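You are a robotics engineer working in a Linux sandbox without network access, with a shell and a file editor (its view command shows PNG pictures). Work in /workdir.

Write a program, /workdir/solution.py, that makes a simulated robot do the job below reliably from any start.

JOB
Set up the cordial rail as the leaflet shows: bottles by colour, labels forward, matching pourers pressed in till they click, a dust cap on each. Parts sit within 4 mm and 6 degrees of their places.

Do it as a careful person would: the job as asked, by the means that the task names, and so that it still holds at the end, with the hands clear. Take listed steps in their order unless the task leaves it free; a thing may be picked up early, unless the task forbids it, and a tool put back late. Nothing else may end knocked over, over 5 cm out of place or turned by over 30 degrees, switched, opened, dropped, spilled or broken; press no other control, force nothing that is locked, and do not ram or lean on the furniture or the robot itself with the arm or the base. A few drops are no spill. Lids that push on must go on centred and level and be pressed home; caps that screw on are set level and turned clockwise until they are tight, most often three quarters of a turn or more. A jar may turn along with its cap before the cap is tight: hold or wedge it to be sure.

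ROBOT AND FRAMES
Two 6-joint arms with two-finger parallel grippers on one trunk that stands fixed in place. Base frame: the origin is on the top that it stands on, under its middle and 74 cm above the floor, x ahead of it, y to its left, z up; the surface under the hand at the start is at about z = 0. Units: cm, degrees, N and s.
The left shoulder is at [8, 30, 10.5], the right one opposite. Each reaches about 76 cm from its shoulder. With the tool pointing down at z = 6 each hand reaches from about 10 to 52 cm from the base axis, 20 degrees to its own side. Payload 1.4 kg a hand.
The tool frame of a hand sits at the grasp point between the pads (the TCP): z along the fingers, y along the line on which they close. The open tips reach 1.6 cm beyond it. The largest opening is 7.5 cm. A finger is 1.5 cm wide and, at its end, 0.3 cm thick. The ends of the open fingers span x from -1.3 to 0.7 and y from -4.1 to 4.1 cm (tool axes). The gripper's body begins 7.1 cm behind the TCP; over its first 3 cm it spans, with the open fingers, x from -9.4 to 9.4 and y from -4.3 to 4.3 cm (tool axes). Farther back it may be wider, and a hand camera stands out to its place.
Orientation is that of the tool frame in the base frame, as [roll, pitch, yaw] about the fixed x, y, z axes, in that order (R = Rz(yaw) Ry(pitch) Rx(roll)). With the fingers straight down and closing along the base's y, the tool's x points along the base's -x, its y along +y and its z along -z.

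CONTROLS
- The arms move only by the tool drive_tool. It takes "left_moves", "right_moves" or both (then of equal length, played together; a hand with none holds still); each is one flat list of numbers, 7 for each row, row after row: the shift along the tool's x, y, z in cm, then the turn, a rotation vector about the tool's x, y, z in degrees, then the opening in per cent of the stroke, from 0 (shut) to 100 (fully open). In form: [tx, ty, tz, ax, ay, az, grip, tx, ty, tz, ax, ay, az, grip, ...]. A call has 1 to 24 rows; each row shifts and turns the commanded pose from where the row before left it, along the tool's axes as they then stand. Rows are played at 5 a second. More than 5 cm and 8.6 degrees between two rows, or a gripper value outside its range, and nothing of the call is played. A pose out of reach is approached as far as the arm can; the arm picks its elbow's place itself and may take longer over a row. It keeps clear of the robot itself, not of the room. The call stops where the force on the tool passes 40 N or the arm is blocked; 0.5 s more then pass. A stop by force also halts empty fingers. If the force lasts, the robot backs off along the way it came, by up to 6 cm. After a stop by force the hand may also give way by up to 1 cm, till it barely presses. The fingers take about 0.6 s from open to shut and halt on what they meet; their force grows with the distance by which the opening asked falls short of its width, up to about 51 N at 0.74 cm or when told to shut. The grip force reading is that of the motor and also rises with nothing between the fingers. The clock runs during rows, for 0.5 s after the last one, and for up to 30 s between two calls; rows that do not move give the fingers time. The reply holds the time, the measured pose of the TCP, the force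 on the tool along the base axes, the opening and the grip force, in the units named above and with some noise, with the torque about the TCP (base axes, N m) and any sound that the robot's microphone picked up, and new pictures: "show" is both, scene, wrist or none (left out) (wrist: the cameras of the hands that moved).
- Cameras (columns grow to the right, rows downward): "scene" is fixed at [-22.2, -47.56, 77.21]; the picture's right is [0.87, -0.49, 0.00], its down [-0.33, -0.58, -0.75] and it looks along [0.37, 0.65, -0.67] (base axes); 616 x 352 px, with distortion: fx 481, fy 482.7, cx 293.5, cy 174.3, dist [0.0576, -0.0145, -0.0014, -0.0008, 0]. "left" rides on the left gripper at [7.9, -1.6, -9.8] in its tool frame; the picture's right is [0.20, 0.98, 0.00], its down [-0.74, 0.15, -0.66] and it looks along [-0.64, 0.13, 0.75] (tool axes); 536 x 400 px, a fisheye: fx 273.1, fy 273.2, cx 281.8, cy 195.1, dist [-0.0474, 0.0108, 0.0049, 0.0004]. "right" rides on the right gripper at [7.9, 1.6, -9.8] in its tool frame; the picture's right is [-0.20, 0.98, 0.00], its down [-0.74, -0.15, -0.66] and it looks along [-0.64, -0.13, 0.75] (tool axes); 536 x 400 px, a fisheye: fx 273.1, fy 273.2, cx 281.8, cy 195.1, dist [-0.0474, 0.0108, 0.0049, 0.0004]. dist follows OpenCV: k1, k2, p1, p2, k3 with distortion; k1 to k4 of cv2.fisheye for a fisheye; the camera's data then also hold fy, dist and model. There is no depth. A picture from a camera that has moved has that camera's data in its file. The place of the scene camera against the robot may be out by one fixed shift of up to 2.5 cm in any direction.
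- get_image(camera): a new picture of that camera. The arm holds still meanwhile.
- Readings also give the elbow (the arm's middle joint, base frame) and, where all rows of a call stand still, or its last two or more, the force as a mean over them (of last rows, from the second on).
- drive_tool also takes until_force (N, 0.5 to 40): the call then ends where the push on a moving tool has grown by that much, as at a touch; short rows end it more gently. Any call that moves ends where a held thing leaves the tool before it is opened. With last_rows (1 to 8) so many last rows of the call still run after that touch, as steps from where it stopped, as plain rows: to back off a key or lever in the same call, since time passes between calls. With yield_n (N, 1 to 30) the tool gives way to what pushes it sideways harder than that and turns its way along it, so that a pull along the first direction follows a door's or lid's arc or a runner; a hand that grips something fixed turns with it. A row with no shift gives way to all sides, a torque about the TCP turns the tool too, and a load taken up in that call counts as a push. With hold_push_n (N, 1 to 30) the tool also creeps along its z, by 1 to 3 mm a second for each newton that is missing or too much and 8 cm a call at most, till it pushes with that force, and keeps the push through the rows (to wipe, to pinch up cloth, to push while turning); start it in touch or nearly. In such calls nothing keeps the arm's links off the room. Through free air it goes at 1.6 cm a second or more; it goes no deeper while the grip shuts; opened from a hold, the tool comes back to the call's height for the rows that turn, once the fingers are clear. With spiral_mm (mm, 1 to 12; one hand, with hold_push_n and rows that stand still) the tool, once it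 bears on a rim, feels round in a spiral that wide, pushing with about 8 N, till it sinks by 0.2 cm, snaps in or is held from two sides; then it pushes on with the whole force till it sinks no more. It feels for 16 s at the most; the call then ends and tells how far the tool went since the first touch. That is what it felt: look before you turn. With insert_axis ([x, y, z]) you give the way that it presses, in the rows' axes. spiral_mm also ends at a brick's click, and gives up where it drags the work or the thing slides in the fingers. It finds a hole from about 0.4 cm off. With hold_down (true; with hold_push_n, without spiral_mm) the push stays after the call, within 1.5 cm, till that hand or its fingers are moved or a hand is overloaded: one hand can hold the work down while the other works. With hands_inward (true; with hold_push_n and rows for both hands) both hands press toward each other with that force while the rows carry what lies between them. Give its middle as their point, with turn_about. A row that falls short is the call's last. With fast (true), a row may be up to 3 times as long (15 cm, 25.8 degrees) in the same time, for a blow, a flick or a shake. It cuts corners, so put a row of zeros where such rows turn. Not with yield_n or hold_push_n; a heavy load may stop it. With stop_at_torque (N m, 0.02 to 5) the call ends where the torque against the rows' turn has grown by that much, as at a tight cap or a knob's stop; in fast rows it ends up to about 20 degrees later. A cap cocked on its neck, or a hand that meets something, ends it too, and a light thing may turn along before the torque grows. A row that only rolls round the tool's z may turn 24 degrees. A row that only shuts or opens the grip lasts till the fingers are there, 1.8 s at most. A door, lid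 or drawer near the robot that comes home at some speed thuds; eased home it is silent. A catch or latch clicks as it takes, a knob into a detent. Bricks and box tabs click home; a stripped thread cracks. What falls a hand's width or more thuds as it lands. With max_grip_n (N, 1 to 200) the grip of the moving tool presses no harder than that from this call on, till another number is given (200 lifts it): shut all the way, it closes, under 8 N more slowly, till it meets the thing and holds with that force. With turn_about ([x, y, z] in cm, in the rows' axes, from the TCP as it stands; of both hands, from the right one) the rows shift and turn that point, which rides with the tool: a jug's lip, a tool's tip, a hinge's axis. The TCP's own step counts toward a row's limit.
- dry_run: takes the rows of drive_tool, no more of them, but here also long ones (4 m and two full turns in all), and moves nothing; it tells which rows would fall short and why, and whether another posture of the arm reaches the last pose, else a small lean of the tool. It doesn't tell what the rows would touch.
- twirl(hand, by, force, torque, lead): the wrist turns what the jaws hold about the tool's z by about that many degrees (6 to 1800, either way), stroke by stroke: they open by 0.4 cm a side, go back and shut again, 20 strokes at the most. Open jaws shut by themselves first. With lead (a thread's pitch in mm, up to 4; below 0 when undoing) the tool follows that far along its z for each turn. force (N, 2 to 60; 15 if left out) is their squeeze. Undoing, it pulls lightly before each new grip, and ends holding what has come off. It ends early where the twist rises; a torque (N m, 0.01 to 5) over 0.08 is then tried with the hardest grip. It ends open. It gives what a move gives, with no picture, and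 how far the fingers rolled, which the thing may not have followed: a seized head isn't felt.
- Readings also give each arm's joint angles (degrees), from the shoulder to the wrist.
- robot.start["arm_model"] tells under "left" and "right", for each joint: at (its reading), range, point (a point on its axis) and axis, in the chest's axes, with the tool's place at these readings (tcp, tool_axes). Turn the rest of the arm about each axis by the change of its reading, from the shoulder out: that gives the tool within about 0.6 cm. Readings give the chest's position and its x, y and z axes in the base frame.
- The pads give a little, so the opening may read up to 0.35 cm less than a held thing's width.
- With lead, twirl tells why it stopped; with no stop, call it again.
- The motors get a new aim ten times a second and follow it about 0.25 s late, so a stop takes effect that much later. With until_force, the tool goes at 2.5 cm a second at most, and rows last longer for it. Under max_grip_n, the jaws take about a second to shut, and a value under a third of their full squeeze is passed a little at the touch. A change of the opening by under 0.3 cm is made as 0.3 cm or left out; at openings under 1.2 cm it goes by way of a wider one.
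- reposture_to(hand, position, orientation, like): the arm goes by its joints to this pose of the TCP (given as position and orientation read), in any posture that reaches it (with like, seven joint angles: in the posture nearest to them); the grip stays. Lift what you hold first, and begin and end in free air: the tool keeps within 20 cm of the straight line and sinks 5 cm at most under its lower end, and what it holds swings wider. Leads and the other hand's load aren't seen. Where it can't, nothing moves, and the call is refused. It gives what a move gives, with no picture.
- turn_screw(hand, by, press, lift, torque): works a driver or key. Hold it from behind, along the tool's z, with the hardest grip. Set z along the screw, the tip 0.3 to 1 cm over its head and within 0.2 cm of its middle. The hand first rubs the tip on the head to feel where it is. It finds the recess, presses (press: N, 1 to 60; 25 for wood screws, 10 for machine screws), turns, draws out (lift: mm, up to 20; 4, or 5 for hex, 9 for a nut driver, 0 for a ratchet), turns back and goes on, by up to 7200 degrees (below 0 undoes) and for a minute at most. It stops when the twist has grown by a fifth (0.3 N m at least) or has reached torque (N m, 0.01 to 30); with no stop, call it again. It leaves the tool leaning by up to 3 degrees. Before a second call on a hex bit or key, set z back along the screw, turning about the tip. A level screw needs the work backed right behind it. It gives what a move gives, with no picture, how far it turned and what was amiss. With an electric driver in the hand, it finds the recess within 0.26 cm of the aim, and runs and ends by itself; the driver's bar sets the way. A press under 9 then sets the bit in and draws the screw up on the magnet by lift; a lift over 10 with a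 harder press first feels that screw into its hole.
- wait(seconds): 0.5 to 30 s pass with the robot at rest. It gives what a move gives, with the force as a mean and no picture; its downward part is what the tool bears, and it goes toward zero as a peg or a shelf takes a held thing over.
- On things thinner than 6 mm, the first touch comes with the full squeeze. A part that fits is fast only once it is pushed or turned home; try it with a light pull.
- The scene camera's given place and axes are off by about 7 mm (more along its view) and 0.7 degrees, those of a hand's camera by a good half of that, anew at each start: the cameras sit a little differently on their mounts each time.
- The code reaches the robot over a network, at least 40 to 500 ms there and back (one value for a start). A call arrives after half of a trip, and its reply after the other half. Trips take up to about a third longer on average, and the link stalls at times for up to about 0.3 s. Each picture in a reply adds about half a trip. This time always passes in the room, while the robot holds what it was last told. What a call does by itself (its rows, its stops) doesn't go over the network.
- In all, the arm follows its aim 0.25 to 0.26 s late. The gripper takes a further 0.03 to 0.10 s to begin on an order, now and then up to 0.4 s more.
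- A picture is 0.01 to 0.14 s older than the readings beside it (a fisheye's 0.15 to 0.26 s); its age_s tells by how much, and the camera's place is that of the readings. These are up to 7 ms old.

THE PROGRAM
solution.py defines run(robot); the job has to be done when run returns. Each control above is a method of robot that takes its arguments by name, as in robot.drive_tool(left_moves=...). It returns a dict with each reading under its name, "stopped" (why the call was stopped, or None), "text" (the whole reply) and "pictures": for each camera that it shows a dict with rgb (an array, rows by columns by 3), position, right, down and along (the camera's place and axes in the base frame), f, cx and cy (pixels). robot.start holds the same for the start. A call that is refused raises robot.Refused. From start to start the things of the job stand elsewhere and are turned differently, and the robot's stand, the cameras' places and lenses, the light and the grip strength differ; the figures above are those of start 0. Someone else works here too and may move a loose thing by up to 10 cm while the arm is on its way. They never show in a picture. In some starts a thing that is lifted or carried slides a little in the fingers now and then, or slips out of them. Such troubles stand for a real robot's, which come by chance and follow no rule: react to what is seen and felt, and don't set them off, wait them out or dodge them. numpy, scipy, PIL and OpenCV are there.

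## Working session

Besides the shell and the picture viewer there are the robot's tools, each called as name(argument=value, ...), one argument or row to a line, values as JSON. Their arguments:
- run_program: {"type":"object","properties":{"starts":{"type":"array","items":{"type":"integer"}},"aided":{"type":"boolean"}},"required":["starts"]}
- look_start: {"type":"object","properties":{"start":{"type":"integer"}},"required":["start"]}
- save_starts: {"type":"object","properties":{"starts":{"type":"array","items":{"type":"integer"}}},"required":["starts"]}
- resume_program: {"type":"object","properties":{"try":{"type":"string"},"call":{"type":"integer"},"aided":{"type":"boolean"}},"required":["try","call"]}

Start 0 reads:
time: 0.0
left_position: [30.51, 29.4, 13.31]
left_orientation: [-179.3, -0.3, -179.8]
left_force: [0.5, -0.1, 0.5]
left_ft_torque: [-0.02, -0.02, 0.02]
left_finger_gap: 7.49
left_grasp_force: 0.1
left_joint angles: [0.7, 3.9, 0.0, 98.7, 77.6, 89.3, 0.9]
left_elbow: [9.81, 29.89, 36.8]
right_position: [39.59, -29.35, 12.95]
right_orientation: [179.2, -0.8, 180.0]
right_force: [0.4, 0.3, 0.3]
right_ft_torque: [0.02, 0.0, 0.0]
right_finger_gap: 7.49
right_grasp_force: 0.0
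right_joint angles: [0.6, 25.2, 0.0, 72.8, 82.8, 89.2, 0.7]
right_elbow: [19.2, -29.92, 34.4]
chest position: [-0.01, 0.02, 10.49]
chest axes: [[1.0, 0.0, 0.0], [0.0, 1.0, 0.0], [0.0, 0.0, 1.0]]
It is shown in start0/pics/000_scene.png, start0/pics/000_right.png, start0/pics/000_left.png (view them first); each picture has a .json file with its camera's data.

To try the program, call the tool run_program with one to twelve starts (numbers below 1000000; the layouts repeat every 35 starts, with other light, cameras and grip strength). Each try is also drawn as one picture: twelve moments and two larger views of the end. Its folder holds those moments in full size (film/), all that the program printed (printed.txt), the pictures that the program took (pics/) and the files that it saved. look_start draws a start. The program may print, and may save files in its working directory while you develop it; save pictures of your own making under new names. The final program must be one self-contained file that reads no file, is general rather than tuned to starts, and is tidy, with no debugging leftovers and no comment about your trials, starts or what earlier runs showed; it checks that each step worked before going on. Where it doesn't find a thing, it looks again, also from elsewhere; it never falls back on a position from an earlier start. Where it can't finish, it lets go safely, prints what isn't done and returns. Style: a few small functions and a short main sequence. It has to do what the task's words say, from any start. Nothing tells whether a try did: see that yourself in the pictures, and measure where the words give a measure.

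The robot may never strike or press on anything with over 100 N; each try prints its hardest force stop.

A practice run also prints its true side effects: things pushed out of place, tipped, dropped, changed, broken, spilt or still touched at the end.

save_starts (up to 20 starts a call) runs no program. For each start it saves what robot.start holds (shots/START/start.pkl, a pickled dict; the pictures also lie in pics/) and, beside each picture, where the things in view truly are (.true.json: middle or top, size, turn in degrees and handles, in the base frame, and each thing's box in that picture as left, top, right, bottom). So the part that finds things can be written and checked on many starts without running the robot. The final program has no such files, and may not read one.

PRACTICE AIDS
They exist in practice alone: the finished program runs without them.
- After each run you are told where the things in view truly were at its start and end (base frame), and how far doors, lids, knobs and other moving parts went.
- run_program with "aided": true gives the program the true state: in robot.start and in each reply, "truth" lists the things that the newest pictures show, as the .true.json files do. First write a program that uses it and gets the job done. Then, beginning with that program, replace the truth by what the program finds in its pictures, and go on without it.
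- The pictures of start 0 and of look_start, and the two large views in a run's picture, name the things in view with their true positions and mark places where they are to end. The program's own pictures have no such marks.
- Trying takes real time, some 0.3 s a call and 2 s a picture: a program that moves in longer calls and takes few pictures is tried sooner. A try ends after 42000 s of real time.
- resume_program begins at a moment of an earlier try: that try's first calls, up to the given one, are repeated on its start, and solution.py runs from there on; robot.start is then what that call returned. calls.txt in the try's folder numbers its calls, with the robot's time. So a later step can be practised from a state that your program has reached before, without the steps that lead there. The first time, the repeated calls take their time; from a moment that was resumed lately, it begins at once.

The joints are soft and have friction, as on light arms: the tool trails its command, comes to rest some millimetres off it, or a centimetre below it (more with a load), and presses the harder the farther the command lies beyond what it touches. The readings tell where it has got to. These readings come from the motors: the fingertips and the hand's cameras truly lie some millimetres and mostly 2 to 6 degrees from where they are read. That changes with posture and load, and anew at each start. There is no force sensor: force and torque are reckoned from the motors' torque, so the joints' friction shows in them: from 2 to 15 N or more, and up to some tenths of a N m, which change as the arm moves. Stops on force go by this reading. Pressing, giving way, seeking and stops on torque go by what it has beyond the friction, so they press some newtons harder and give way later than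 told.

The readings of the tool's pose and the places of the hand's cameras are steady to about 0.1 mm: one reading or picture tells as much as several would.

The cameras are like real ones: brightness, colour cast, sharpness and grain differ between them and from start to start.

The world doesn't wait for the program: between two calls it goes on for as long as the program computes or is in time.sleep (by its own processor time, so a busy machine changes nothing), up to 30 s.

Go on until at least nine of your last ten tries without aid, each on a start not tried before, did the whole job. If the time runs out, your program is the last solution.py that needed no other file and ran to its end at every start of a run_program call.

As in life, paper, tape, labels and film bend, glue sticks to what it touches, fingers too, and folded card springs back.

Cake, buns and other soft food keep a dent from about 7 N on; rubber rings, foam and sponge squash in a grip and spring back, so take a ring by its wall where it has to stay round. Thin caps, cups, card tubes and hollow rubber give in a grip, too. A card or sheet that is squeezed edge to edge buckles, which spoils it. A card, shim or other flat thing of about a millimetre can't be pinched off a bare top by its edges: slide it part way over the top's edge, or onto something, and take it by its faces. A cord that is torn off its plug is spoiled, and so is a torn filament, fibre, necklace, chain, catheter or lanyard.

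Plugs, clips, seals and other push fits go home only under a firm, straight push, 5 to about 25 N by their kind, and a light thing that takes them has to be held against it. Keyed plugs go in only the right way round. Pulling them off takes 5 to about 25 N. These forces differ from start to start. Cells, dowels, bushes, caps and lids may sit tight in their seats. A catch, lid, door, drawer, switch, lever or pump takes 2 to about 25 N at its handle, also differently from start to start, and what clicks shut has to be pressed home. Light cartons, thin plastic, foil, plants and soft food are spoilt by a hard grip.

```bash
cd /workdir; ls -laR . | head -50; cat start0/pics/*.json; nproc; free -g; python3 -c "import cv2, scipy, numpy; print(cv2.__version__, scipy.__version__, numpy.__version__)"
```

```text
.:
total 16
drwxr-xr-x  4 agent agent 4096 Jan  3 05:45 .
drwxr-xr-x 22 root  root  4096 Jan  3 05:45 ..
drwxr-xr-x  2 agent agent 4096 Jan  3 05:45 pics
drwxr-xr-x  3 agent agent 4096 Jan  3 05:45 start0

./pics:
total 8
drwxr-xr-x 2 agent agent 4096 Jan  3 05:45 .
drwxr-xr-x 4 agent agent 4096 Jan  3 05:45 ..

./start0:
total 12
drwxr-xr-x 3 agent agent 4096 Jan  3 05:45 .
drwxr-xr-x 4 agent agent 4096 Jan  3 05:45 ..
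drwxr-xr-x 2 agent agent 4096 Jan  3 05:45 pics

./start0/pics:
total 872
drwxr-xr-x 2 agent agent   4096 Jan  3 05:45 .
drwxr-xr-x 3 agent agent   4096 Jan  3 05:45 ..
-rw-r--r-- 1 agent agent    272 Jan  1  1970 000_left.json
-rw-r--r-- 1 agent agent 272955 Jan  1  1970 000_left.png
-rw-r--r-- 1 agent agent    272 Jan  1  1970 000_right.json
-rw-r--r-- 1 agent agent 233538 Jan  1  1970 000_right.png
-rw-r--r-- 1 agent agent    276 Jan  1  1970 000_scene.json
-rw-r--r-- 1 agent agent 359411 Jan  1  1970 000_scene.png
{"position": [22.69, 28.05, 23.15], "right": [-0.2049, 0.9787, -0.0117], "down": [0.7411, 0.1629, 0.6513], "along": [0.6394, 0.1248, -0.7587], "f": 273.1, "cx": 281.8, "cy": 195.1, "fy": 273.2, "dist": [-0.0474, 0.0108, 0.0049, 0.0004], "model": "fisheye", "age_s": 0.231}{"position": [31.76, -27.85, 22.85], "right": [0.2046, 0.9788, 0.0103], "down": [0.7473, -0.163, 0.6443], "along": [0.6322, -0.1242, -0.7647], "f": 273.1, "cx": 281.8, "cy": 195.1, "fy": 273.2, "dist": [-0.0474, 0.0108, 0.0049, 0.0004], "model": "fisheye", "age_s": 0.216}{"position": [-22.2, -47.56, 77.21], "right": [0.8702, -0.4927, 0.0], "down": [-0.3279, -0.5791, -0.7464], "along": [0.3678, 0.6495, -0.6655], "f": 481.0, "cx": 293.5, "cy": 174.3, "fy": 482.7, "dist": [0.0576, -0.0145, -0.0014, -0.0008, 0], "model": "radial", "age_s": 0.092}2
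               total        used        free      shared  buff/cache   available
Mem:               3           0           3           0           0           3
Swap:              0           0           0
4.12.0 1.16.1 2.3.5
```

View /workdir/start0/pics/000_scene.png

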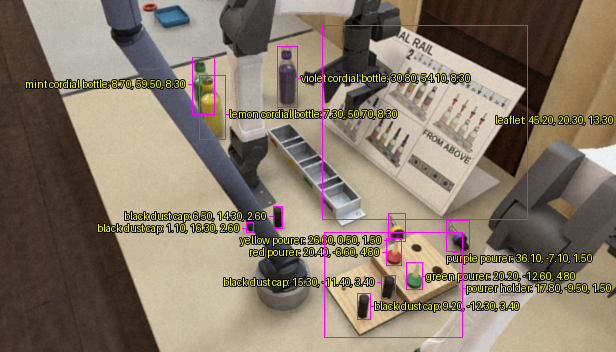

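View /workdir/start0/pics/000_right.png

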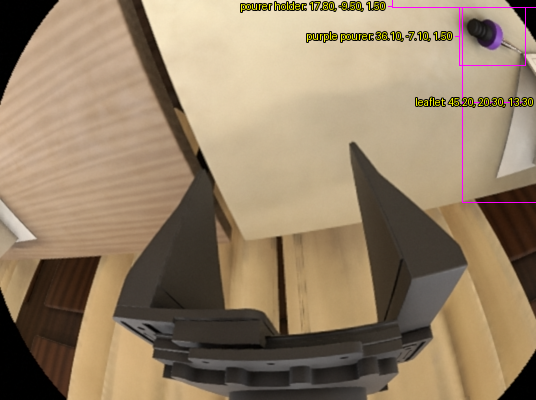

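View /workdir/start0/pics/000_left.png

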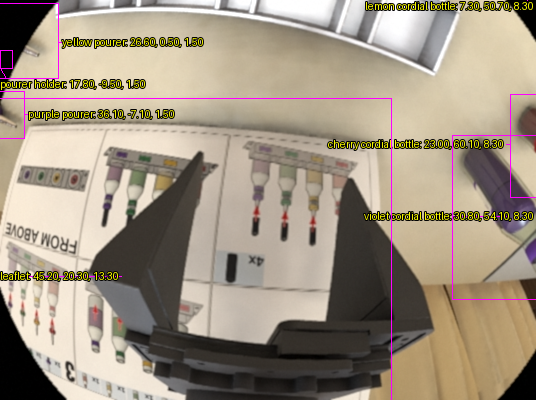

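save_starts(
  starts=[0,1,2,3,4,5,6,7,8,9,10,11,12,13,14,15,16,17,18,19],
)

```text
shots/0: start.pkl, pics/000_scene.true.json, pics/000_right.true.json, pics/000_left.true.json
shots/1: start.pkl, pics/000_scene.true.json, pics/000_right.true.json, pics/000_left.true.json
shots/2: start.pkl, pics/000_scene.true.json, pics/000_right.true.json, pics/000_left.true.json
shots/3: start.pkl, pics/000_scene.true.json, pics/000_right.true.json, pics/000_left.true.json
shots/4: start.pkl, pics/000_scene.true.json, pics/000_right.true.json, pics/000_left.true.json
shots/5: start.pkl, pics/000_scene.true.json, pics/000_right.true.json, pics/000_left.true.json
shots/6: start.pkl, pics/000_scene.true.json, pics/000_right.true.json, pics/000_left.true.json
shots/7: start.pkl, pics/000_scene.true.json, pics/000_right.true.json, pics/000_left.true.json
shots/8: start.pkl, pics/000_scene.true.json, pics/000_right.true.json, pics/000_left.true.json
shots/9: start.pkl, pics/000_scene.true.json, pics/000_right.true.json, pics/000_left.true.json
shots/10: start.pkl, pics/000_scene.true.json, pics/000_right.true.json, pics/000_left.true.json
shots/11: start.pkl, pics/000_scene.true.json, pics/000_right.true.json, pics/000_left.true.json
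shots/12: start.pkl, pics/000_scene.true.json, pics/000_right.true.json, pics/000_left.true.json
shots/13: start.pkl, pics/000_scene.true.json, pics/000_right.true.json, pics/000_left.true.json
shots/14: start.pkl, pics/000_scene.true.json, pics/000_right.true.json, pics/000_left.true.json
shots/15: start.pkl, pics/000_scene.true.json, pics/000_right.true.json, pics/000_left.true.json
shots/16: start.pkl, pics/000_scene.true.json, pics/000_right.true.json, pics/000_left.true.json
shots/17: start.pkl, pics/000_scene.true.json, pics/000_right.true.json, pics/000_left.true.json
shots/18: start.pkl, pics/000_scene.true.json, pics/000_right.true.json, pics/000_left.true.json
shots/19: start.pkl, pics/000_scene.true.json, pics/000_right.true.json, pics/000_left.true.json
```

save_starts(
  starts=[20,21,22,23,24,25,26,27,28,29,30,31,32,33,34],
)

```text
shots/20: start.pkl, pics/000_scene.true.json, pics/000_right.true.json, pics/000_left.true.json
shots/21: start.pkl, pics/000_scene.true.json, pics/000_right.true.json, pics/000_left.true.json
shots/22: start.pkl, pics/000_scene.true.json, pics/000_right.true.json, pics/000_left.true.json
shots/23: start.pkl, pics/000_scene.true.json, pics/000_right.true.json, pics/000_left.true.json
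shots/24: start.pkl, pics/000_scene.true.json, pics/000_right.true.json, pics/000_left.true.json
shots/25: start.pkl, pics/000_scene.true.json, pics/000_right.true.json, pics/000_left.true.json
shots/26: start.pkl, pics/000_scene.true.json, pics/000_right.true.json, pics/000_left.true.json
shots/27: start.pkl, pics/000_scene.true.json, pics/000_right.true.json, pics/000_left.true.json
shots/28: start.pkl, pics/000_scene.true.json, pics/000_right.true.json, pics/000_left.true.json
shots/29: start.pkl, pics/000_scene.true.json, pics/000_right.true.json, pics/000_left.true.json
shots/30: start.pkl, pics/000_scene.true.json, pics/000_right.true.json, pics/000_left.true.json
shots/31: start.pkl, pics/000_scene.true.json, pics/000_right.true.json, pics/000_left.true.json
shots/32: start.pkl, pics/000_scene.true.json, pics/000_right.true.json, pics/000_left.true.json
shots/33: start.pkl, pics/000_scene.true.json, pics/000_right.true.json, pics/000_left.true.json
shots/34: start.pkl, pics/000_scene.true.json, pics/000_right.true.json, pics/000_left.true.json
```

```bash
cd /workdir; ls -R shots/0; cat shots/0/pics/000_scene.true.json; echo; python3 -c "
import pickle
d=pickle.load(open('shots/0/start.pkl','rb'))
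for k,v in d.items():
    if k!='pictures': print(k,':',v)
    else:
        for c,p in v.items(): print(c,{a:(b if a!='rgb' else b.shape) for a,b in p.items()})
"
```

```text
shots/0:
pics
start.pkl

shots/0/pics:
000_left.json
000_left.png
000_left.true.json
000_right.json
000_right.png
000_right.true.json
000_scene.json
000_scene.png
000_scene.true.json
{"time_s": 0.0, "things": [{"name": "cherry cordial bottle", "centre": [23.0, 60.1, 8.3], "size": [5.2, 5.2, 16.5], "yaw": 82.0, "tilt": 0, "foot_top_z": [0.0, 16.5]}, {"name": "black dust cap", "centre": [6.5, 14.3, 2.6], "size": [1.8, 1.8, 5.2], "yaw": 86.0, "tilt": 0, "foot_top_z": [0.0, 5.2], "box": [273, 206, 282, 228]}, {"name": "lemon cordial bottle", "centre": [7.3, 50.7, 8.3], "size": [5.2, 5.2, 16.5], "yaw": -171.0, "tilt": 0, "foot_top_z": [0.0, 16.5], "box": [199, 75, 225, 139]}, {"name": "black dust cap", "centre": [15.3, -11.4, 3.4], "size": [1.8, 1.8, 5.2], "yaw": 71.0, "tilt": 0, "foot_top_z": [0.8, 6.0], "box": [381, 275, 395, 299]}, {"name": "mint cordial bottle", "centre": [8.7, 59.5, 8.3], "size": [5.2, 5.2, 16.5], "yaw": -173.0, "tilt": 0, "foot_top_z": [0.0, 16.5], "box": [192, 57, 214, 114]}, {"name": "black dust cap", "centre": [1.1, 16.3, 2.6], "size": [1.8, 1.8, 5.2], "yaw": 75.0, "tilt": 0, "foot_top_z": [0.0, 5.2], "box": [246, 222, 253, 232]}, {"name": "violet cordial bottle", "centre": [30.8, 54.1, 8.3], "size": [5.2, 5.2, 16.5], "yaw": 99.0, "tilt": 0, "foot_top_z": [0.0, 16.5], "box": [277, 46, 297, 107]}, {"name": "black dust cap", "centre": [9.2, -12.3, 3.4], "size": [1.8, 1.8, 5.2], "yaw": -91.0, "tilt": 0, "foot_top_z": [0.8, 6.0], "box": [357, 293, 370, 319]}, {"name": "red pourer", "centre": [20.4, -6.6, 4.8], "size": [2.9, 2.9, 7.6], "yaw": -91.0, "tilt": 0, "foot_top_z": [1.0, 8.6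], "box": [386, 238, 401, 265]}, {"name": "yellow pourer", "centre": [26.6, 0.5, 1.5], "size": [2.9, 2.9, 7.6], "yaw": 69.0, "tilt": 90, "foot_top_z": [0.0, 2.9], "box": [388, 213, 405, 241]}, {"name": "green pourer", "centre": [20.2, -12.6, 4.8], "size": [2.9, 2.9, 7.6], "yaw": -91.0, "tilt": 0, "foot_top_z": [1.0, 8.6], "box": [406, 262, 422, 289]}, {"name": "purple pourer", "centre": [36.1, -7.1, 1.5], "size": [2.9, 2.9, 7.6], "yaw": 75.0, "tilt": 90, "foot_top_z": [0.0, 2.9], "box": [446, 220, 469, 251]}, {"name": "leaflet", "centre": [45.2, 20.3, 13.3], "size": [42.0, 19.3, 26.5], "yaw": -84.0, "tilt": 0, "foot_top_z": [0.0, 26.5], "box": [322, 25, 527, 219]}, {"name": "pourer holder", "centre": [17.8, -9.5, 1.5], "size": [12.0, 22.0, 3.0], "yaw": -91.0, "tilt": 0, "foot_top_z": [0.0, 3.0], "box": [324, 232, 462, 337]}]}
stopped : None
text : time: 0.0
left_position: [30.51, 29.4, 13.31]
left_orientation: [-179.3, -0.3, -179.8]
left_force: [0.5, -0.1, 0.5]
left_ft_torque: [-0.02, -0.02, 0.02]
left_finger_gap: 7.49
left_grasp_force: 0.1
left_joint angles: [0.7, 3.9, 0.0, 98.7, 77.6, 89.3, 0.9]
left_elbow: [9.81, 29.89, 36.8]
right_position: [39.59, -29.35, 12.95]
right_orientation: [179.2, -0.8, 180.0]
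right_force: [0.4, 0.3, 0.3]
right_ft_torque: [0.02, 0.0, 0.0]
right_finger_gap: 7.49
right_grasp_force: 0.0
right_joint angles: [0.6, 25.2, 0.0, 72.8, 82.8, 89.2, 0.7]
right_elbow: [19.2, -29.92, 34.4]
chest position: [-0.01, 0.02, 10.49]
chest axes: [[1.0, 0.0, 0.0], [0.0, 1.0, 0.0], [0.0, 0.0, 1.0]]
time : 0.0
left_position : [30.51, 29.4, 13.31]
left_orientation : [-179.3, -0.3, -179.8]
left_force : [0.5, -0.1, 0.5]
left_ft_torque : [-0.02, -0.02, 0.02]
left_finger_gap : 7.49
left_grasp_force : 0.1
left_joint angles : [0.7, 3.9, 0.0, 98.7, 77.6, 89.3, 0.9]
left_elbow : [9.81, 29.89, 36.8]
right_position : [39.59, -29.35, 12.95]
right_orientation : [179.2, -0.8, 180.0]
right_force : [0.4, 0.3, 0.3]
right_ft_torque : [0.02, 0.0, 0.0]
right_finger_gap : 7.49
right_grasp_force : 0.0
right_joint angles : [0.6, 25.2, 0.0, 72.8, 82.8, 89.2, 0.7]
right_elbow : [19.2, -29.92, 34.4]
chest position : [-0.01, 0.02, 10.49]
chest axes : [[1.0, 0.0, 0.0], [0.0, 1.0, 0.0], [0.0, 0.0, 1.0]]
scene {'position': array([-22.2 , -47.56,  77.21]), 'right': array([ 0.8702, -0.4927,  0.    ]), 'down': array([-0.3279, -0.5791, -0.7464]), 'along': array([ 0.3678,  0.6495, -0.6655]), 'f': 481.0, 'cx': 293.5, 'cy': 174.3, 'fy': 482.7, 'dist': array([ 0.0576, -0.0145, -0.0014, -0.0008,  0.    ]), 'model': 'radial', 'age_s': 0.092, 'rgb': (352, 616, 3)}
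right {'position': array([ 31.76, -27.85,  22.85]), 'right': array([0.2046, 0.9788, 0.0103]), 'down': array([ 0.7473, -0.163 ,  0.6443]), 'along': array([ 0.6322, -0.1242, -0.7647]), 'f': 273.1, 'cx': 281.8, 'cy': 195.1, 'fy': 273.2, 'dist': array([-0.0474,  0.0108,  0.0049,  0.0004]), 'model': 'fisheye', 'age_s': 0.216, 'rgb': (400, 536, 3)}
left {'position': array([22.69, 28.05, 23.15]), 'right': array([-0.2049,  0.9787, -0.0117]), 'down': array([0.7411, 0.1629, 0.6513]), 'along': array([ 0.6394,  0.1248, -0.7587]), 'f': 273.1, 'cx': 281.8, 'cy': 195.1, 'fy': 273.2, 'dist': array([-0.0474,  0.0108,  0.0049,  0.0004]), 'model': 'fisheye', 'age_s': 0.231, 'rgb': (400, 536, 3)}
arm_model : {'left': {'at': [0.72, 3.93, 0.0, 98.74, 77.59, 89.26, 0.9], 'range': [[-148.0, 173.0], [-88.0, 118.0], [0.0, 0.0], [2.0, 175.0], [-88.0, 88.0], [2.0, 178.0], [-118.0, 118.0]], 'point': [[6.0, 30.0, -4.09], [8.0, 29.97, 0.0], [8.0, 29.97, 0.0], [9.81, 29.95, 26.34], [35.03, 29.63, 26.82], [38.94, 29.58, 19.4], [34.98, 29.59, 15.89]], 'axis': [[0.0, 0.0, -1.0], [0.0126, 0.9999, 0.0], [0.0, 0.0, 0.0], [0.0126, 0.9999, 0.0], [0.0126, 0.9999, 0.0], [0.9999, -0.0126, -0.0046], [0.0047, 0.0129, 0.9999]], 'slides': [False, False, False, False, False, False, False], 'tcp': [30.52, 29.41, 2.81], 'tool_axes': [[-1.0, -0.003, 0.0048], [-0.0031, 0.9999, -0.0129], [-0.0047, -0.0129, -0.9999]]}, 'right': {'at': [0.63, 25.22, 0.0, 72.78, 82.79, 89.22, 0.67], 'range': [[-148.0, 173.0], [-88.0, 118.0], [0.0, 0.0], [2.0, 175.0], [-88.0, 88.0], [2.0, 178.0], [-118.0, 118.0]], 'point': [[6.0, -30.0, -4.09], [8.0, -29.98, 0.0], [8.0, -29.98, 0.0], [19.25, -29.85, 23.89], [44.34, -29.58, 26.42], [48.19, -29.54, 18.96], [44.19, -29.53, 15.49]], 'axis': [[0.0, 0.0, 1.0], [-0.011, 0.9999, 0.0], [0.0, 0.0, 0.0],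 [-0.011, 0.9999, 0.0], [-0.011, 0.9999, 0.0], [-0.9998, -0.011, 0.0138], [-0.0139, 0.0134, -0.9998]], 'slides': [False, False, False, False, False, False, False], 'tcp': [39.61, -29.35, 2.45], 'tool_axes': [[-0.9999, 0.0007, 0.0139], [0.0009, 0.9999, 0.0134], [-0.0139, 0.0134, -0.9998]]}}
```

```bash
cd /workdir; mkdir -p tmp; cat > dump.py <<'E'
import json,pickle,glob,numpy as np
for s in range(35):
    T={}
    for c in ['scene','left','right']:
        for t in json.load(open(f'shots/{s}/pics/000_{c}.true.json'))['things']:
            T[(t['name'],tuple(t.get('centre',t.get('top',[]))))]=t
    d=pickle.load(open(f'shots/{s}/start.pkl','rb'))
    print('== ',s,'L',d['left_position'],'R',d['right_position'],'cam',d['scene']['position'],d['scene']['along'],d['scene']['f'],d['scene']['rgb'].shape,d['left']['f'],d['left']['rgb'].shape,d['left']['model'], d['chest position'])
    if s<8:
      for k in sorted(T):
        t=T[k]; print('   ',t['name'],t.get('centre'),t['size'],t['yaw'],t['tilt'],t['foot_top_z'],{a:b for a,b in t.items() if a not in('name','centre','size','yaw','tilt','foot_top_z','box')})
E
python3 dump.py
python3 -c "
import pickle,cv2,numpy as np
for g in range(0,36,6):
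    ims=[]
    for s in range(g,g+6):
        d=pickle.load(open(f'shots/{s%35}/start.pkl','rb'))
        im=cv2.resize(d['scene']['rgb'][:,:,::-1],(924,528),interpolation=cv2.INTER_CUBIC)
        cv2.putText(im,str(s),(10,30),0,1,(0,255,0),2)
        ims.append(im)
    cv2.imwrite(f'tmp/sc{g}.png',np.vstack([np.hstack(ims[i:i+2]) for i in (0,2,4)]))
"
```

```text
Traceback (most recent call last):
  File "/workdir/dump.py", line 8, in <module>
    print('== ',s,'L',d['left_position'],'R',d['right_position'],'cam',d['scene']['position'],d['scene']['along'],d['scene']['f'],d['scene']['rgb'].shape,d['left']['f'],d['left']['rgb'].shape,d['left']['model'], d['chest position'])
                                                                       ~^^^^^^^^^
KeyError: 'scene'
Traceback (most recent call last):
  File "<string>", line 7, in <module>
    im=cv2.resize(d['scene']['rgb'][:,:,::-1],(924,528),interpolation=cv2.INTER_CUBIC)
                  ~^^^^^^^^^
KeyError: 'scene'
```

View /workdir/tmp/sc0.png

```text
The path /workdir/tmp/sc0.png does not exist. Please provide a valid path.
```

```bash
cd /workdir; sed -i "s/    print('== '/    P=d['pictures']; d.update(P)\n    print('== '/" dump.py
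python3 dump.py
python3 -c "
import pickle,cv2,numpy as np
for g in range(0,36,6):
    ims=[]
    for s in range(g,g+6):
        d=pickle.load(open(f'shots/{s%35}/start.pkl','rb'))['pictures']
        im=cv2.resize(d['scene']['rgb'][:,:,::-1],(924,528),interpolation=cv2.INTER_CUBIC)
        cv2.putText(im,str(s),(10,30),0,1,(0,255,0),2)
        ims.append(im)
    cv2.imwrite(f'tmp/sc{g}.png',np.vstack([np.hstack(ims[i:i+2]) for i in (0,2,4)]))
"
```

```text
==  0 L [30.51, 29.4, 13.31] R [39.59, -29.35, 12.95] cam [-22.2  -47.56  77.21] [ 0.3678  0.6495 -0.6655] 481.0 (352, 616, 3) 273.1 (400, 536, 3) fisheye [-0.01, 0.02, 10.49]
    black dust cap [1.1, 16.3, 2.6] [1.8, 1.8, 5.2] 75.0 0 [0.0, 5.2] {}
    black dust cap [6.5, 14.3, 2.6] [1.8, 1.8, 5.2] 86.0 0 [0.0, 5.2] {}
    black dust cap [9.2, -12.3, 3.4] [1.8, 1.8, 5.2] -91.0 0 [0.8, 6.0] {}
    black dust cap [15.3, -11.4, 3.4] [1.8, 1.8, 5.2] 71.0 0 [0.8, 6.0] {}
    cherry cordial bottle [23.0, 60.1, 8.3] [5.2, 5.2, 16.5] 82.0 0 [0.0, 16.5] {}
    green pourer [20.2, -12.6, 4.8] [2.9, 2.9, 7.6] -91.0 0 [1.0, 8.6] {}
    leaflet [45.2, 20.3, 13.3] [42.0, 19.3, 26.5] -84.0 0 [0.0, 26.5] {}
    lemon cordial bottle [7.3, 50.7, 8.3] [5.2, 5.2, 16.5] -171.0 0 [0.0, 16.5] {}
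    mint cordial bottle [8.7, 59.5, 8.3] [5.2, 5.2, 16.5] -173.0 0 [0.0, 16.5] {}
    pourer holder [17.8, -9.5, 1.5] [12.0, 22.0, 3.0] -91.0 0 [0.0, 3.0] {}
    purple pourer [36.1, -7.1, 1.5] [2.9, 2.9, 7.6] 75.0 90 [0.0, 2.9] {}
    red pourer [20.4, -6.6, 4.8] [2.9, 2.9, 7.6] -91.0 0 [1.0, 8.6] {}
    violet cordial bottle [30.8, 54.1, 8.3] [5.2, 5.2, 16.5] 99.0 0 [0.0, 16.5] {}
    yellow pourer [26.6, 0.5, 1.5] [2.9, 2.9, 7.6] 69.0 90 [0.0, 2.9] {}
==  1 L [39.68, 29.4, 11.73] R [39.7, -29.36, 12.45] cam [-28.84 -98.16 124.49] [ 0.3502  0.6959 -0.6269] 481.0 (352, 616, 3) 273.1 (400, 536, 3) fisheye [-0.0, -0.02, 10.5]
    black dust cap [11.6, 5.4, 3.4] [1.8, 1.8, 5.2] -107.0 0 [0.8, 6.0] {}
    black dust cap [16.4, 4.0, 3.4] [1.8, 1.8, 5.2] -107.0 0 [0.8, 6.0] {}
    black dust cap [39.7, -16.6, 2.6] [1.8, 1.8, 5.2] -23.0 0 [0.0, 5.2] {}
    cherry cordial bottle [34.4, 66.0, 8.3] [5.2, 5.2, 16.5] 106.0 0 [0.0, 16.5] {}
    green pourer [45.0, -16.5, 1.5] [2.9, 2.9, 7.6] 7.0 90 [0.0, 2.9] {}
    leaflet [54.6, 21.4, 13.3] [42.0, 19.3, 26.5] -90.0 0 [0.0, 26.5] {}
    lemon cordial bottle [23.8, 43.7, 8.3] [5.2, 5.2, 16.5] 132.0 0 [0.0, 16.5] {}
    mint cordial bottle [26.2, 58.0, 8.3] [5.2, 5.2, 16.5] 115.0 0 [0.0, 16.5] {}
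    pourer holder [18.9, 0.1, 1.5] [12.0, 22.0, 3.0] -107.0 0 [0.0, 3.0] {}
    purple pourer [33.1, -3.4, 1.5] [2.9, 2.9, 7.6] 46.0 90 [0.0, 2.9] {}
    red pourer [22.2, 2.3, 4.8] [2.9, 2.9, 7.6] -107.0 0 [1.0, 8.6] {}
    violet cordial bottle [40.3, 51.5, 8.3] [5.2, 5.2, 16.5] 64.0 0 [0.0, 16.5] {}
    yellow pourer [29.1, 4.7, 1.4] [2.9, 2.9, 7.6] 85.0 90 [-0.3, 3.1] {}
==  2 L [39.6, 29.36, 11.0] R [39.69, -29.38, 12.29] cam [ 1.39 52.18 84.56] [ 0.3783 -0.4386 -0.8152] 422.5 (352, 616, 3) 273.1 (400, 536, 3) fisheye [0.0, 0.01, 10.51]
    black dust cap [20.3, -35.1, 2.6] [1.8, 1.8, 5.2] 85.0 0 [0.0, 5.2] {}
    black dust cap [20.3, -21.8, 3.4] [1.8, 1.8, 5.2] -80.0 0 [0.8, 6.0] {}
    black dust cap [23.9, -22.4, 3.4] [1.8, 1.8, 5.2] -92.0 0 [0.8, 6.0] {}
    black dust cap [43.7, -36.0, 2.6] [1.8, 1.8, 5.2] 9.0 0 [0.0, 5.2] {}
    cherry cordial bottle [47.6, 41.9, 8.3] [5.2, 5.2, 16.5] 17.0 0 [0.0, 16.5] {}
    green pourer [32.7, -33.6, 1.5] [2.9, 2.9, 7.6] -12.0 90 [0.0, 2.9] {}
    leaflet [60.1, -1.5, 13.3] [42.0, 19.3, 26.5] -84.0 0 [0.0, 26.5] {}
    lemon cordial bottle [22.6, 11.3, 8.3] [5.2, 5.2, 16.5] -112.0 0 [0.0, 16.5] {}
    mint cordial bottle [19.7, 35.7, 8.3] [5.2, 5.2, 16.5] -81.0 0 [0.0, 16.5] {}
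    pourer holder [27.3, -25.5, 1.5] [12.0, 22.0, 3.0] -92.0 0 [0.0, 3.0] {}
    purple pourer [42.1, -26.8, 1.5] [2.9, 2.9, 7.6] -18.0 90 [0.0, 2.9] {}
    red pourer [29.9, -22.6, 4.8] [2.9, 2.9, 7.6] -92.0 0 [1.0, 8.6] {}
    violet cordial bottle [34.2, 34.7, 8.3] [5.2, 5.2, 16.5] 32.0 0 [0.0, 16.5] {}
    yellow pourer [36.1, -16.6, 1.5] [2.9, 2.9, 7.6] -135.0 90 [0.0, 2.9] {}
==  3 L [39.74, 29.47, 11.78] R [39.73, -29.43, 12.43] cam [-12.26   3.45  94.32] [ 0.4881  0.0744 -0.8696] 291.4 (352, 616, 3) 273.1 (400, 536, 3) fisheye [-0.01, -0.0, 10.51]
    black dust cap [8.0, -7.7, 2.6] [1.8, 1.8, 5.2] -5.0 0 [0.0, 5.2] {}
    black dust cap [11.8, -2.0, 3.4] [1.8, 1.8, 5.2] -137.0 0 [0.8, 6.0] {}
    black dust cap [23.2, 9.9, 2.6] [1.8, 1.8, 5.2] 161.0 0 [0.0, 5.2] {}
    black dust cap [24.2, 3.0, 2.6] [1.8, 1.8, 5.2] -157.0 0 [0.0, 5.2] {}
    cherry cordial bottle [69.2, 36.3, 8.3] [5.2, 5.2, 16.5] -7.0 0 [0.0, 16.5] {}
    green pourer [19.4, -10.0, 4.8] [2.9, 2.9, 7.6] -137.0 0 [1.0, 8.6] {}
    leaflet [64.6, 0.3, 13.3] [42.0, 19.3, 26.5] -136.0 0 [0.0, 26.5] {}
    lemon cordial bottle [53.7, 36.1, 8.3] [5.2, 5.2, 16.5] -14.0 0 [0.0, 16.5] {}
    mint cordial bottle [59.2, 51.0, 8.3] [5.2, 5.2, 16.5] -21.0 0 [0.0, 16.5] {}
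    pourer holder [19.8, -6.1, 1.5] [12.0, 22.0, 3.0] -137.0 0 [0.0, 3.0] {}
    purple pourer [27.0, -19.1, 1.5] [2.9, 2.9, 7.6] 37.0 90 [0.0, 2.9] {}
    red pourer [26.5, -1.5, 1.5] [2.9, 2.9, 7.6] -54.0 90 [0.0, 2.9] {}
    violet cordial bottle [63.5, 20.3, 8.3] [5.2, 5.2, 16.5] -25.0 0 [0.0, 16.5] {}
    yellow pourer [33.2, -15.5, 1.5] [2.9, 2.9, 7.6] -115.0 90 [0.0, 2.9] {}
==  4 L [39.71, 29.35, 11.71] R [39.75, -29.4, 12.48] cam [ -7.94 -59.5   86.57] [ 0.382   0.489  -0.7842] 347.8 (352, 616, 3) 273.1 (400, 536, 3) fisheye [0.0, -0.0, 10.49]
    black dust cap [20.3, -26.9, 3.4] [1.8, 1.8, 5.2] -150.0 0 [0.8, 6.0] {}
    black dust cap [20.9, -44.9, 2.6] [1.8, 1.8, 5.2] 157.0 0 [0.0, 5.2] {}
    black dust cap [22.2, -37.9, 3.4] [1.8, 1.8, 5.2] 27.0 0 [0.8, 6.0] {}
    black dust cap [25.7, -29.7, 3.4] [1.8, 1.8, 5.2] -90.0 0 [0.8, 6.0] {}
    cherry cordial bottle [39.7, 37.5, 8.3] [5.2, 5.2, 16.5] 5.0 0 [0.0, 16.5] {}
    green pourer [38.2, -46.5, 1.5] [2.9, 2.9, 7.6] 103.0 90 [0.0, 2.9] {}
    leaflet [59.8, -7.9, 13.3] [42.0, 19.3, 26.5] -98.0 0 [0.0, 26.5] {}
    lemon cordial bottle [10.8, 14.4, 8.3] [5.2, 5.2, 16.5] 60.0 0 [0.0, 16.5] {}
    mint cordial bottle [26.7, 43.2, 8.3] [5.2, 5.2, 16.5] 85.0 0 [0.0, 16.5] {}
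    pourer holder [29.2, -32.8, 1.5] [12.0, 22.0, 3.0] -90.0 0 [0.0, 3.0] {}
    purple pourer [41.8, -39.7, 1.5] [2.9, 2.9, 7.6] -178.0 90 [0.0, 2.9] {}
    red pourer [31.7, -29.8, 4.8] [2.9, 2.9, 7.6] -90.0 0 [1.0, 8.6] {}
    violet cordial bottle [39.2, 19.1, 8.3] [5.2, 5.2, 16.5] 33.0 0 [0.0, 16.5] {}
    yellow pourer [51.5, -36.6, 1.5] [2.9, 2.9, 7.6] -6.0 90 [0.0, 2.9] {}
==  5 L [39.7, 29.41, 11.55] R [39.87, -29.37, 12.47] cam [-33.07  13.83  70.5 ] [ 0.7652  0.0258 -0.6433] 346.3 (352, 616, 3) 273.1 (400, 536, 3) fisheye [0.0, 0.01, 10.5]
    black dust cap [4.1, -6.8, 0.9] [1.8, 1.8, 5.2] -45.0 89 [-0.3, 2.1] {}
    black dust cap [14.7, -3.2, 3.4] [1.8, 1.8, 5.2] -91.0 0 [0.8, 6.0] {}
    black dust cap [20.3, 3.9, 0.9] [1.8, 1.8, 5.2] -45.0 89 [-0.3, 2.1] {}
    black dust cap [22.5, 14.0, 2.6] [1.8, 1.8, 5.2] 74.0 0 [0.0, 5.2] {}
    cherry cordial bottle [79.7, 22.5, 8.3] [5.2, 5.2, 16.5] -27.0 0 [0.0, 16.5] {}
    green pourer [17.5, -11.1, 4.8] [2.9, 2.9, 7.6] -135.0 0 [1.0, 8.6] {}
    leaflet [59.5, -1.5, 13.3] [42.0, 19.3, 26.5] -138.0 0 [0.0, 26.5] {}
    lemon cordial bottle [58.3, 31.7, 8.3] [5.2, 5.2, 16.5] 61.0 0 [0.0, 16.5] {}
    mint cordial bottle [66.5, 51.9, 8.3] [5.2, 5.2, 16.5] -138.0 0 [0.0, 16.5] {}
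    pourer holder [17.9, -7.2, 1.5] [12.0, 22.0, 3.0] -135.0 0 [0.0, 3.0] {}
    purple pourer [30.9, -15.5, 1.5] [2.9, 2.9, 7.6] 44.0 90 [0.0, 2.9] {}
    red pourer [24.1, -2.3, 1.5] [2.9, 2.9, 7.6] 138.0 90 [0.0, 2.9] {}
    violet cordial bottle [61.8, 41.4, 8.3] [5.2, 5.2, 16.5] -122.0 0 [0.0, 16.5] {}
    yellow pourer [31.6, -5.7, 1.5] [2.9, 2.9, 7.6] 84.0 90 [0.0, 2.9] {}
==  6 L [29.87, 24.36, 12.72] R [39.74, -29.39, 12.45] cam [-4.32 54.45 85.61] [ 0.3763 -0.4961 -0.7825] 415.7 (352, 616, 3) 273.1 (400, 536, 3) fisheye [-0.01, -0.01, 10.5]
    black dust cap [21.4, -40.9, 0.9] [1.8, 1.8, 5.2] 19.0 89 [-0.3, 2.1] {}
    black dust cap [25.2, -35.8, 3.4] [1.8, 1.8, 5.2] 56.0 0 [0.8, 6.0] {}
    black dust cap [27.5, -5.5, 2.6] [1.8, 1.8, 5.2] -61.0 0 [0.0, 5.2] {}
    black dust cap [28.4, -14.4, 2.6] [1.8, 1.8, 5.2] -122.0 0 [0.0, 5.2] {}
    cherry cordial bottle [51.5, 40.8, 8.3] [5.2, 5.2, 16.5] -4.0 0 [0.0, 16.5] {}
    green pourer [28.1, -31.9, 4.8] [2.9, 2.9, 7.6] -71.0 0 [1.0, 8.6] {}
    leaflet [62.1, 13.2, 13.3] [42.0, 19.3, 26.5] -90.0 0 [0.0, 26.5] {}
    lemon cordial bottle [38.6, 38.2, 8.3] [5.2, 5.2, 16.5] 175.0 0 [0.0, 16.5] {}
    mint cordial bottle [26.4, 40.8, 8.3] [5.2, 5.2, 16.5] -92.0 0 [0.0, 16.5] {}
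    pourer holder [24.8, -29.8, 1.5] [12.0, 22.0, 3.0] -71.0 0 [0.0, 3.0] {}
    purple pourer [33.3, -30.1, 4.8] [2.9, 2.9, 7.6] -71.0 0 [1.0, 8.6] {}
    red pourer [40.3, -12.9, 1.5] [2.9, 2.9, 7.6] 169.0 90 [0.0, 2.9] {}
    violet cordial bottle [37.5, 25.9, 8.3] [5.2, 5.2, 16.5] 64.0 0 [0.0, 16.5] {}
    yellow pourer [37.5, -23.4, 1.5] [2.9, 2.9, 7.6] -103.0 90 [0.0, 2.9] {}
==  7 L [30.63, 29.4, 14.58] R [39.72, -29.42, 12.46] cam [-15.07  37.73  89.22] [ 0.4512 -0.3897 -0.8028] 481.0 (352, 616, 3) 273.1 (400, 536, 3) fisheye [0.02, -0.0, 10.49]
    black dust cap [8.3, -43.9, 2.6] [1.8, 1.8, 5.2] -1.0 0 [0.0, 5.2] {}
    black dust cap [20.9, -27.5, 3.4] [1.8, 1.8, 5.2] -84.0 0 [0.8, 6.0] {}
    black dust cap [24.7, -30.6, 3.4] [1.8, 1.8, 5.2] -29.0 0 [0.8, 6.0] {}
    black dust cap [25.9, -26.9, 3.4] [1.8, 1.8, 5.2] -84.0 0 [0.8, 6.0] {}
    cherry cordial bottle [43.9, 35.1, 8.3] [5.2, 5.2, 16.5] -96.0 0 [0.0, 16.5] {}
    green pourer [32.2, -37.7, 1.5] [2.9, 2.9, 7.6] 2.0 90 [0.0, 2.9] {}
    leaflet [54.1, -2.1, 13.3] [42.0, 19.3, 26.5] -86.0 0 [0.0, 26.5] {}
    lemon cordial bottle [18.7, 11.9, 8.3] [5.2, 5.2, 16.5] 128.0 0 [0.0, 16.5] {}
    mint cordial bottle [27.3, 36.4, 8.3] [5.2, 5.2, 16.5] -39.0 0 [0.0, 16.5] {}
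    pourer holder [29.7, -29.6, 1.5] [12.0, 22.0, 3.0] -84.0 0 [0.0, 3.0] {}
    purple pourer [38.7, -36.5, 1.5] [2.9, 2.9, 7.6] -122.0 90 [0.0, 2.9] {}
    red pourer [30.0, -21.2, 1.5] [2.9, 2.9, 7.6] 180.0 90 [0.0, 2.9] {}
    violet cordial bottle [43.4, 26.8, 8.3] [5.2, 5.2, 16.5] 125.0 0 [0.0, 16.5] {}
    yellow pourer [37.0, -20.4, 1.5] [2.9, 2.9, 7.6] -26.0 90 [0.0, 2.9] {}
==  8 L [39.63, 29.31, 13.63] R [39.8, -29.37, 12.48] cam [ -38.68 -100.25  135.37] [ 0.4373  0.5619 -0.7022] 481.0 (352, 616, 3) 273.1 (400, 536, 3) fisheye [0.01, 0.0, 10.5]
==  9 L [39.69, 29.42, 12.14] R [39.74, -29.41, 12.68] cam [-100.35    0.59  111.73] [ 0.8117  0.0598 -0.5809] 481.0 (352, 616, 3) 273.1 (400, 536, 3) fisheye [0.01, 0.01, 10.51]
==  10 L [39.81, 29.41, 12.34] R [15.87, -53.88, 12.71] cam [  0.56 -82.93  91.89] [ 0.3109  0.478  -0.8215] 281.2 (352, 616, 3) 273.1 (400, 536, 3) fisheye [-0.01, 0.01, 10.51]
==  11 L [39.66, 29.41, 11.74] R [39.72, -29.35, 12.47] cam [-78.15   3.69 131.97] [ 0.7133  0.037  -0.6999] 481.0 (352, 616, 3) 273.1 (400, 536, 3) fisheye [0.01, 0.01, 10.51]
==  12 L [39.7, 29.75, 11.66] R [39.76, -29.36, 12.42] cam [-17.11  64.27  77.88] [ 0.4149 -0.6347 -0.6519] 481.0 (352, 616, 3) 273.1 (400, 536, 3) fisheye [-0.01, -0.01, 10.51]
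==  13 L [39.68, 29.5, 11.74] R [39.76, -29.38, 12.5] cam [-31.95 -56.38 110.69] [ 0.4821  0.4152 -0.7715] 481.0 (352, 616, 3) 273.1 (400, 536, 3) fisheye [0.01, 0.01, 10.5]
==  14 L [39.66, 29.38, 11.7] R [39.81, -29.38, 12.42] cam [-65.6  -14.66 138.1 ] [ 0.6585  0.152  -0.7371] 481.0 (352, 616, 3) 273.1 (400, 536, 3) fisheye [0.0, 0.0, 10.47]
==  15 L [39.68, 29.45, 11.73] R [39.75, -29.42, 12.45] cam [-35.28  -0.98  61.7 ] [ 0.8304  0.1426 -0.5386] 414.4 (352, 616, 3) 273.1 (400, 536, 3) fisheye [-0.01, -0.01, 10.49]
==  16 L [39.66, 29.44, 11.7] R [39.7, -29.45, 12.46] cam [-29.88 -12.93  75.96] [ 0.6972  0.1627 -0.6982] 451.7 (352, 616, 3) 273.1 (400, 536, 3) fisheye [0.02, 0.0, 10.49]
==  17 L [39.78, 29.41, 11.71] R [25.96, -47.47, 12.44] cam [ -3.49  12.87 141.08] [ 0.3282 -0.0933 -0.94  ] 481.0 (352, 616, 3) 273.1 (400, 536, 3) fisheye [-0.01, 0.01, 10.5]
==  18 L [39.73, 29.41, 11.74] R [39.73, -29.34, 12.43] cam [-55.52 -95.47  53.24] [ 0.6849  0.6644 -0.2992] 481.0 (352, 616, 3) 273.1 (400, 536, 3) fisheye [-0.01, 0.0, 10.49]
==  19 L [39.82, 29.39, 11.29] R [39.81, -29.44, 12.44] cam [-22.57 -38.13  81.8 ] [ 0.4298  0.5307 -0.7305] 425.4 (352, 616, 3) 273.1 (400, 536, 3) fisheye [0.01, -0.02, 10.51]
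==  20 L [29.86, 24.36, 12.66] R [39.75, -29.44, 12.49] cam [  1.63 -61.45  69.82] [ 0.3698  0.6983 -0.6129] 369.7 (352, 616, 3) 273.1 (400, 536, 3) fisheye [-0.01, -0.01, 10.51]
==  21 L [39.69, 29.39, 11.41] R [39.78, -29.33, 12.42] cam [-41.9   -5.68 115.08] [ 0.6076  0.1514 -0.7797] 471.4 (352, 616, 3) 273.1 (400, 536, 3) fisheye [-0.01, 0.01, 10.49]
==  22 L [38.77, 22.1, 12.97] R [39.76, -29.39, 12.38] cam [-11.74  45.92  77.95] [ 0.4732 -0.542  -0.6945] 481.0 (352, 616, 3) 273.1 (400, 536, 3) fisheye [-0.0, -0.0, 10.49]
==  23 L [39.8, 29.44, 11.74] R [15.83, -53.92, 12.49] cam [-12.63  50.68  68.83] [ 0.5326 -0.645  -0.548 ] 481.0 (352, 616, 3) 273.1 (400, 536, 3) fisheye [0.01, 0.02, 10.5]
==  24 L [39.83, 29.42, 12.7] R [39.59, -29.4, 12.84] cam [-19.79 -37.86  86.62] [ 0.4571  0.4406 -0.7726] 394.4 (352, 616, 3) 273.1 (400, 536, 3) fisheye [0.02, -0.01, 10.49]
==  25 L [39.73, 29.49, 11.77] R [18.65, -52.73, 12.48] cam [-20.07 119.75 111.67] [ 0.3098 -0.7688 -0.5595] 481.0 (352, 616, 3) 273.1 (400, 536, 3) fisheye [0.01, -0.01, 10.49]
==  26 L [39.68, 29.36, 11.49] R [30.56, -29.51, 12.64] cam [-21.28 -14.36  79.66] [ 0.6209  0.3024 -0.7232] 350.4 (352, 616, 3) 273.1 (400, 536, 3) fisheye [-0.0, 0.01, 10.5]
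==  27 L [39.62, 29.37, 10.86] R [39.78, -29.48, 12.65] cam [-163.41  136.42  151.15] [ 0.7032 -0.517  -0.4881] 481.0 (352, 616, 3) 273.1 (400, 536, 3) fisheye [0.02, 0.0, 10.48]
==  28 L [38.82, 22.13, 12.82] R [39.74, -29.41, 12.48] cam [-21.42  57.25 116.56] [ 0.4317 -0.4462 -0.784 ] 481.0 (352, 616, 3) 273.1 (400, 536, 3) fisheye [0.0, -0.0, 10.51]
==  29 L [39.76, 29.44, 11.03] R [39.78, -29.39, 12.37] cam [ -1.31 -51.76  74.93] [ 0.3189  0.7005 -0.6385] 371.3 (352, 616, 3) 273.1 (400, 536, 3) fisheye [-0.01, 0.0, 10.5]
==  30 L [30.58, 29.42, 12.72] R [39.74, -29.35, 12.44] cam [-41.96 115.25  82.49] [ 0.4405 -0.719  -0.5376] 481.0 (352, 616, 3) 273.1 (400, 536, 3) fisheye [0.02, 0.01, 10.5]
==  31 L [39.66, 29.41, 13.22] R [39.75, -29.38, 12.72] cam [ -8.09 -29.28  95.26] [ 0.2733  0.4834 -0.8316] 328.1 (352, 616, 3) 273.1 (400, 536, 3) fisheye [-0.0, 0.0, 10.49]
==  32 L [39.75, 29.41, 11.74] R [39.73, -29.41, 12.48] cam [-39.22  90.03 157.26] [ 0.3438 -0.4496 -0.8244] 481.0 (352, 616, 3) 273.1 (400, 536, 3) fisheye [0.01, 0.01, 10.49]
==  33 L [39.71, 29.42, 11.95] R [30.61, -29.42, 12.63] cam [-59.13  57.79 108.79] [ 0.4279 -0.6019 -0.6743] 481.0 (352, 616, 3) 273.1 (400, 536, 3) fisheye [-0.0, -0.02, 10.48]
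==  34 L [39.67, 29.31, 11.77] R [39.82, -29.45, 12.43] cam [-24.12  84.51 106.89] [ 0.379  -0.5452 -0.7478] 481.0 (352, 616, 3) 273.1 (400, 536, 3) fisheye [0.0, -0.0, 10.51]
```

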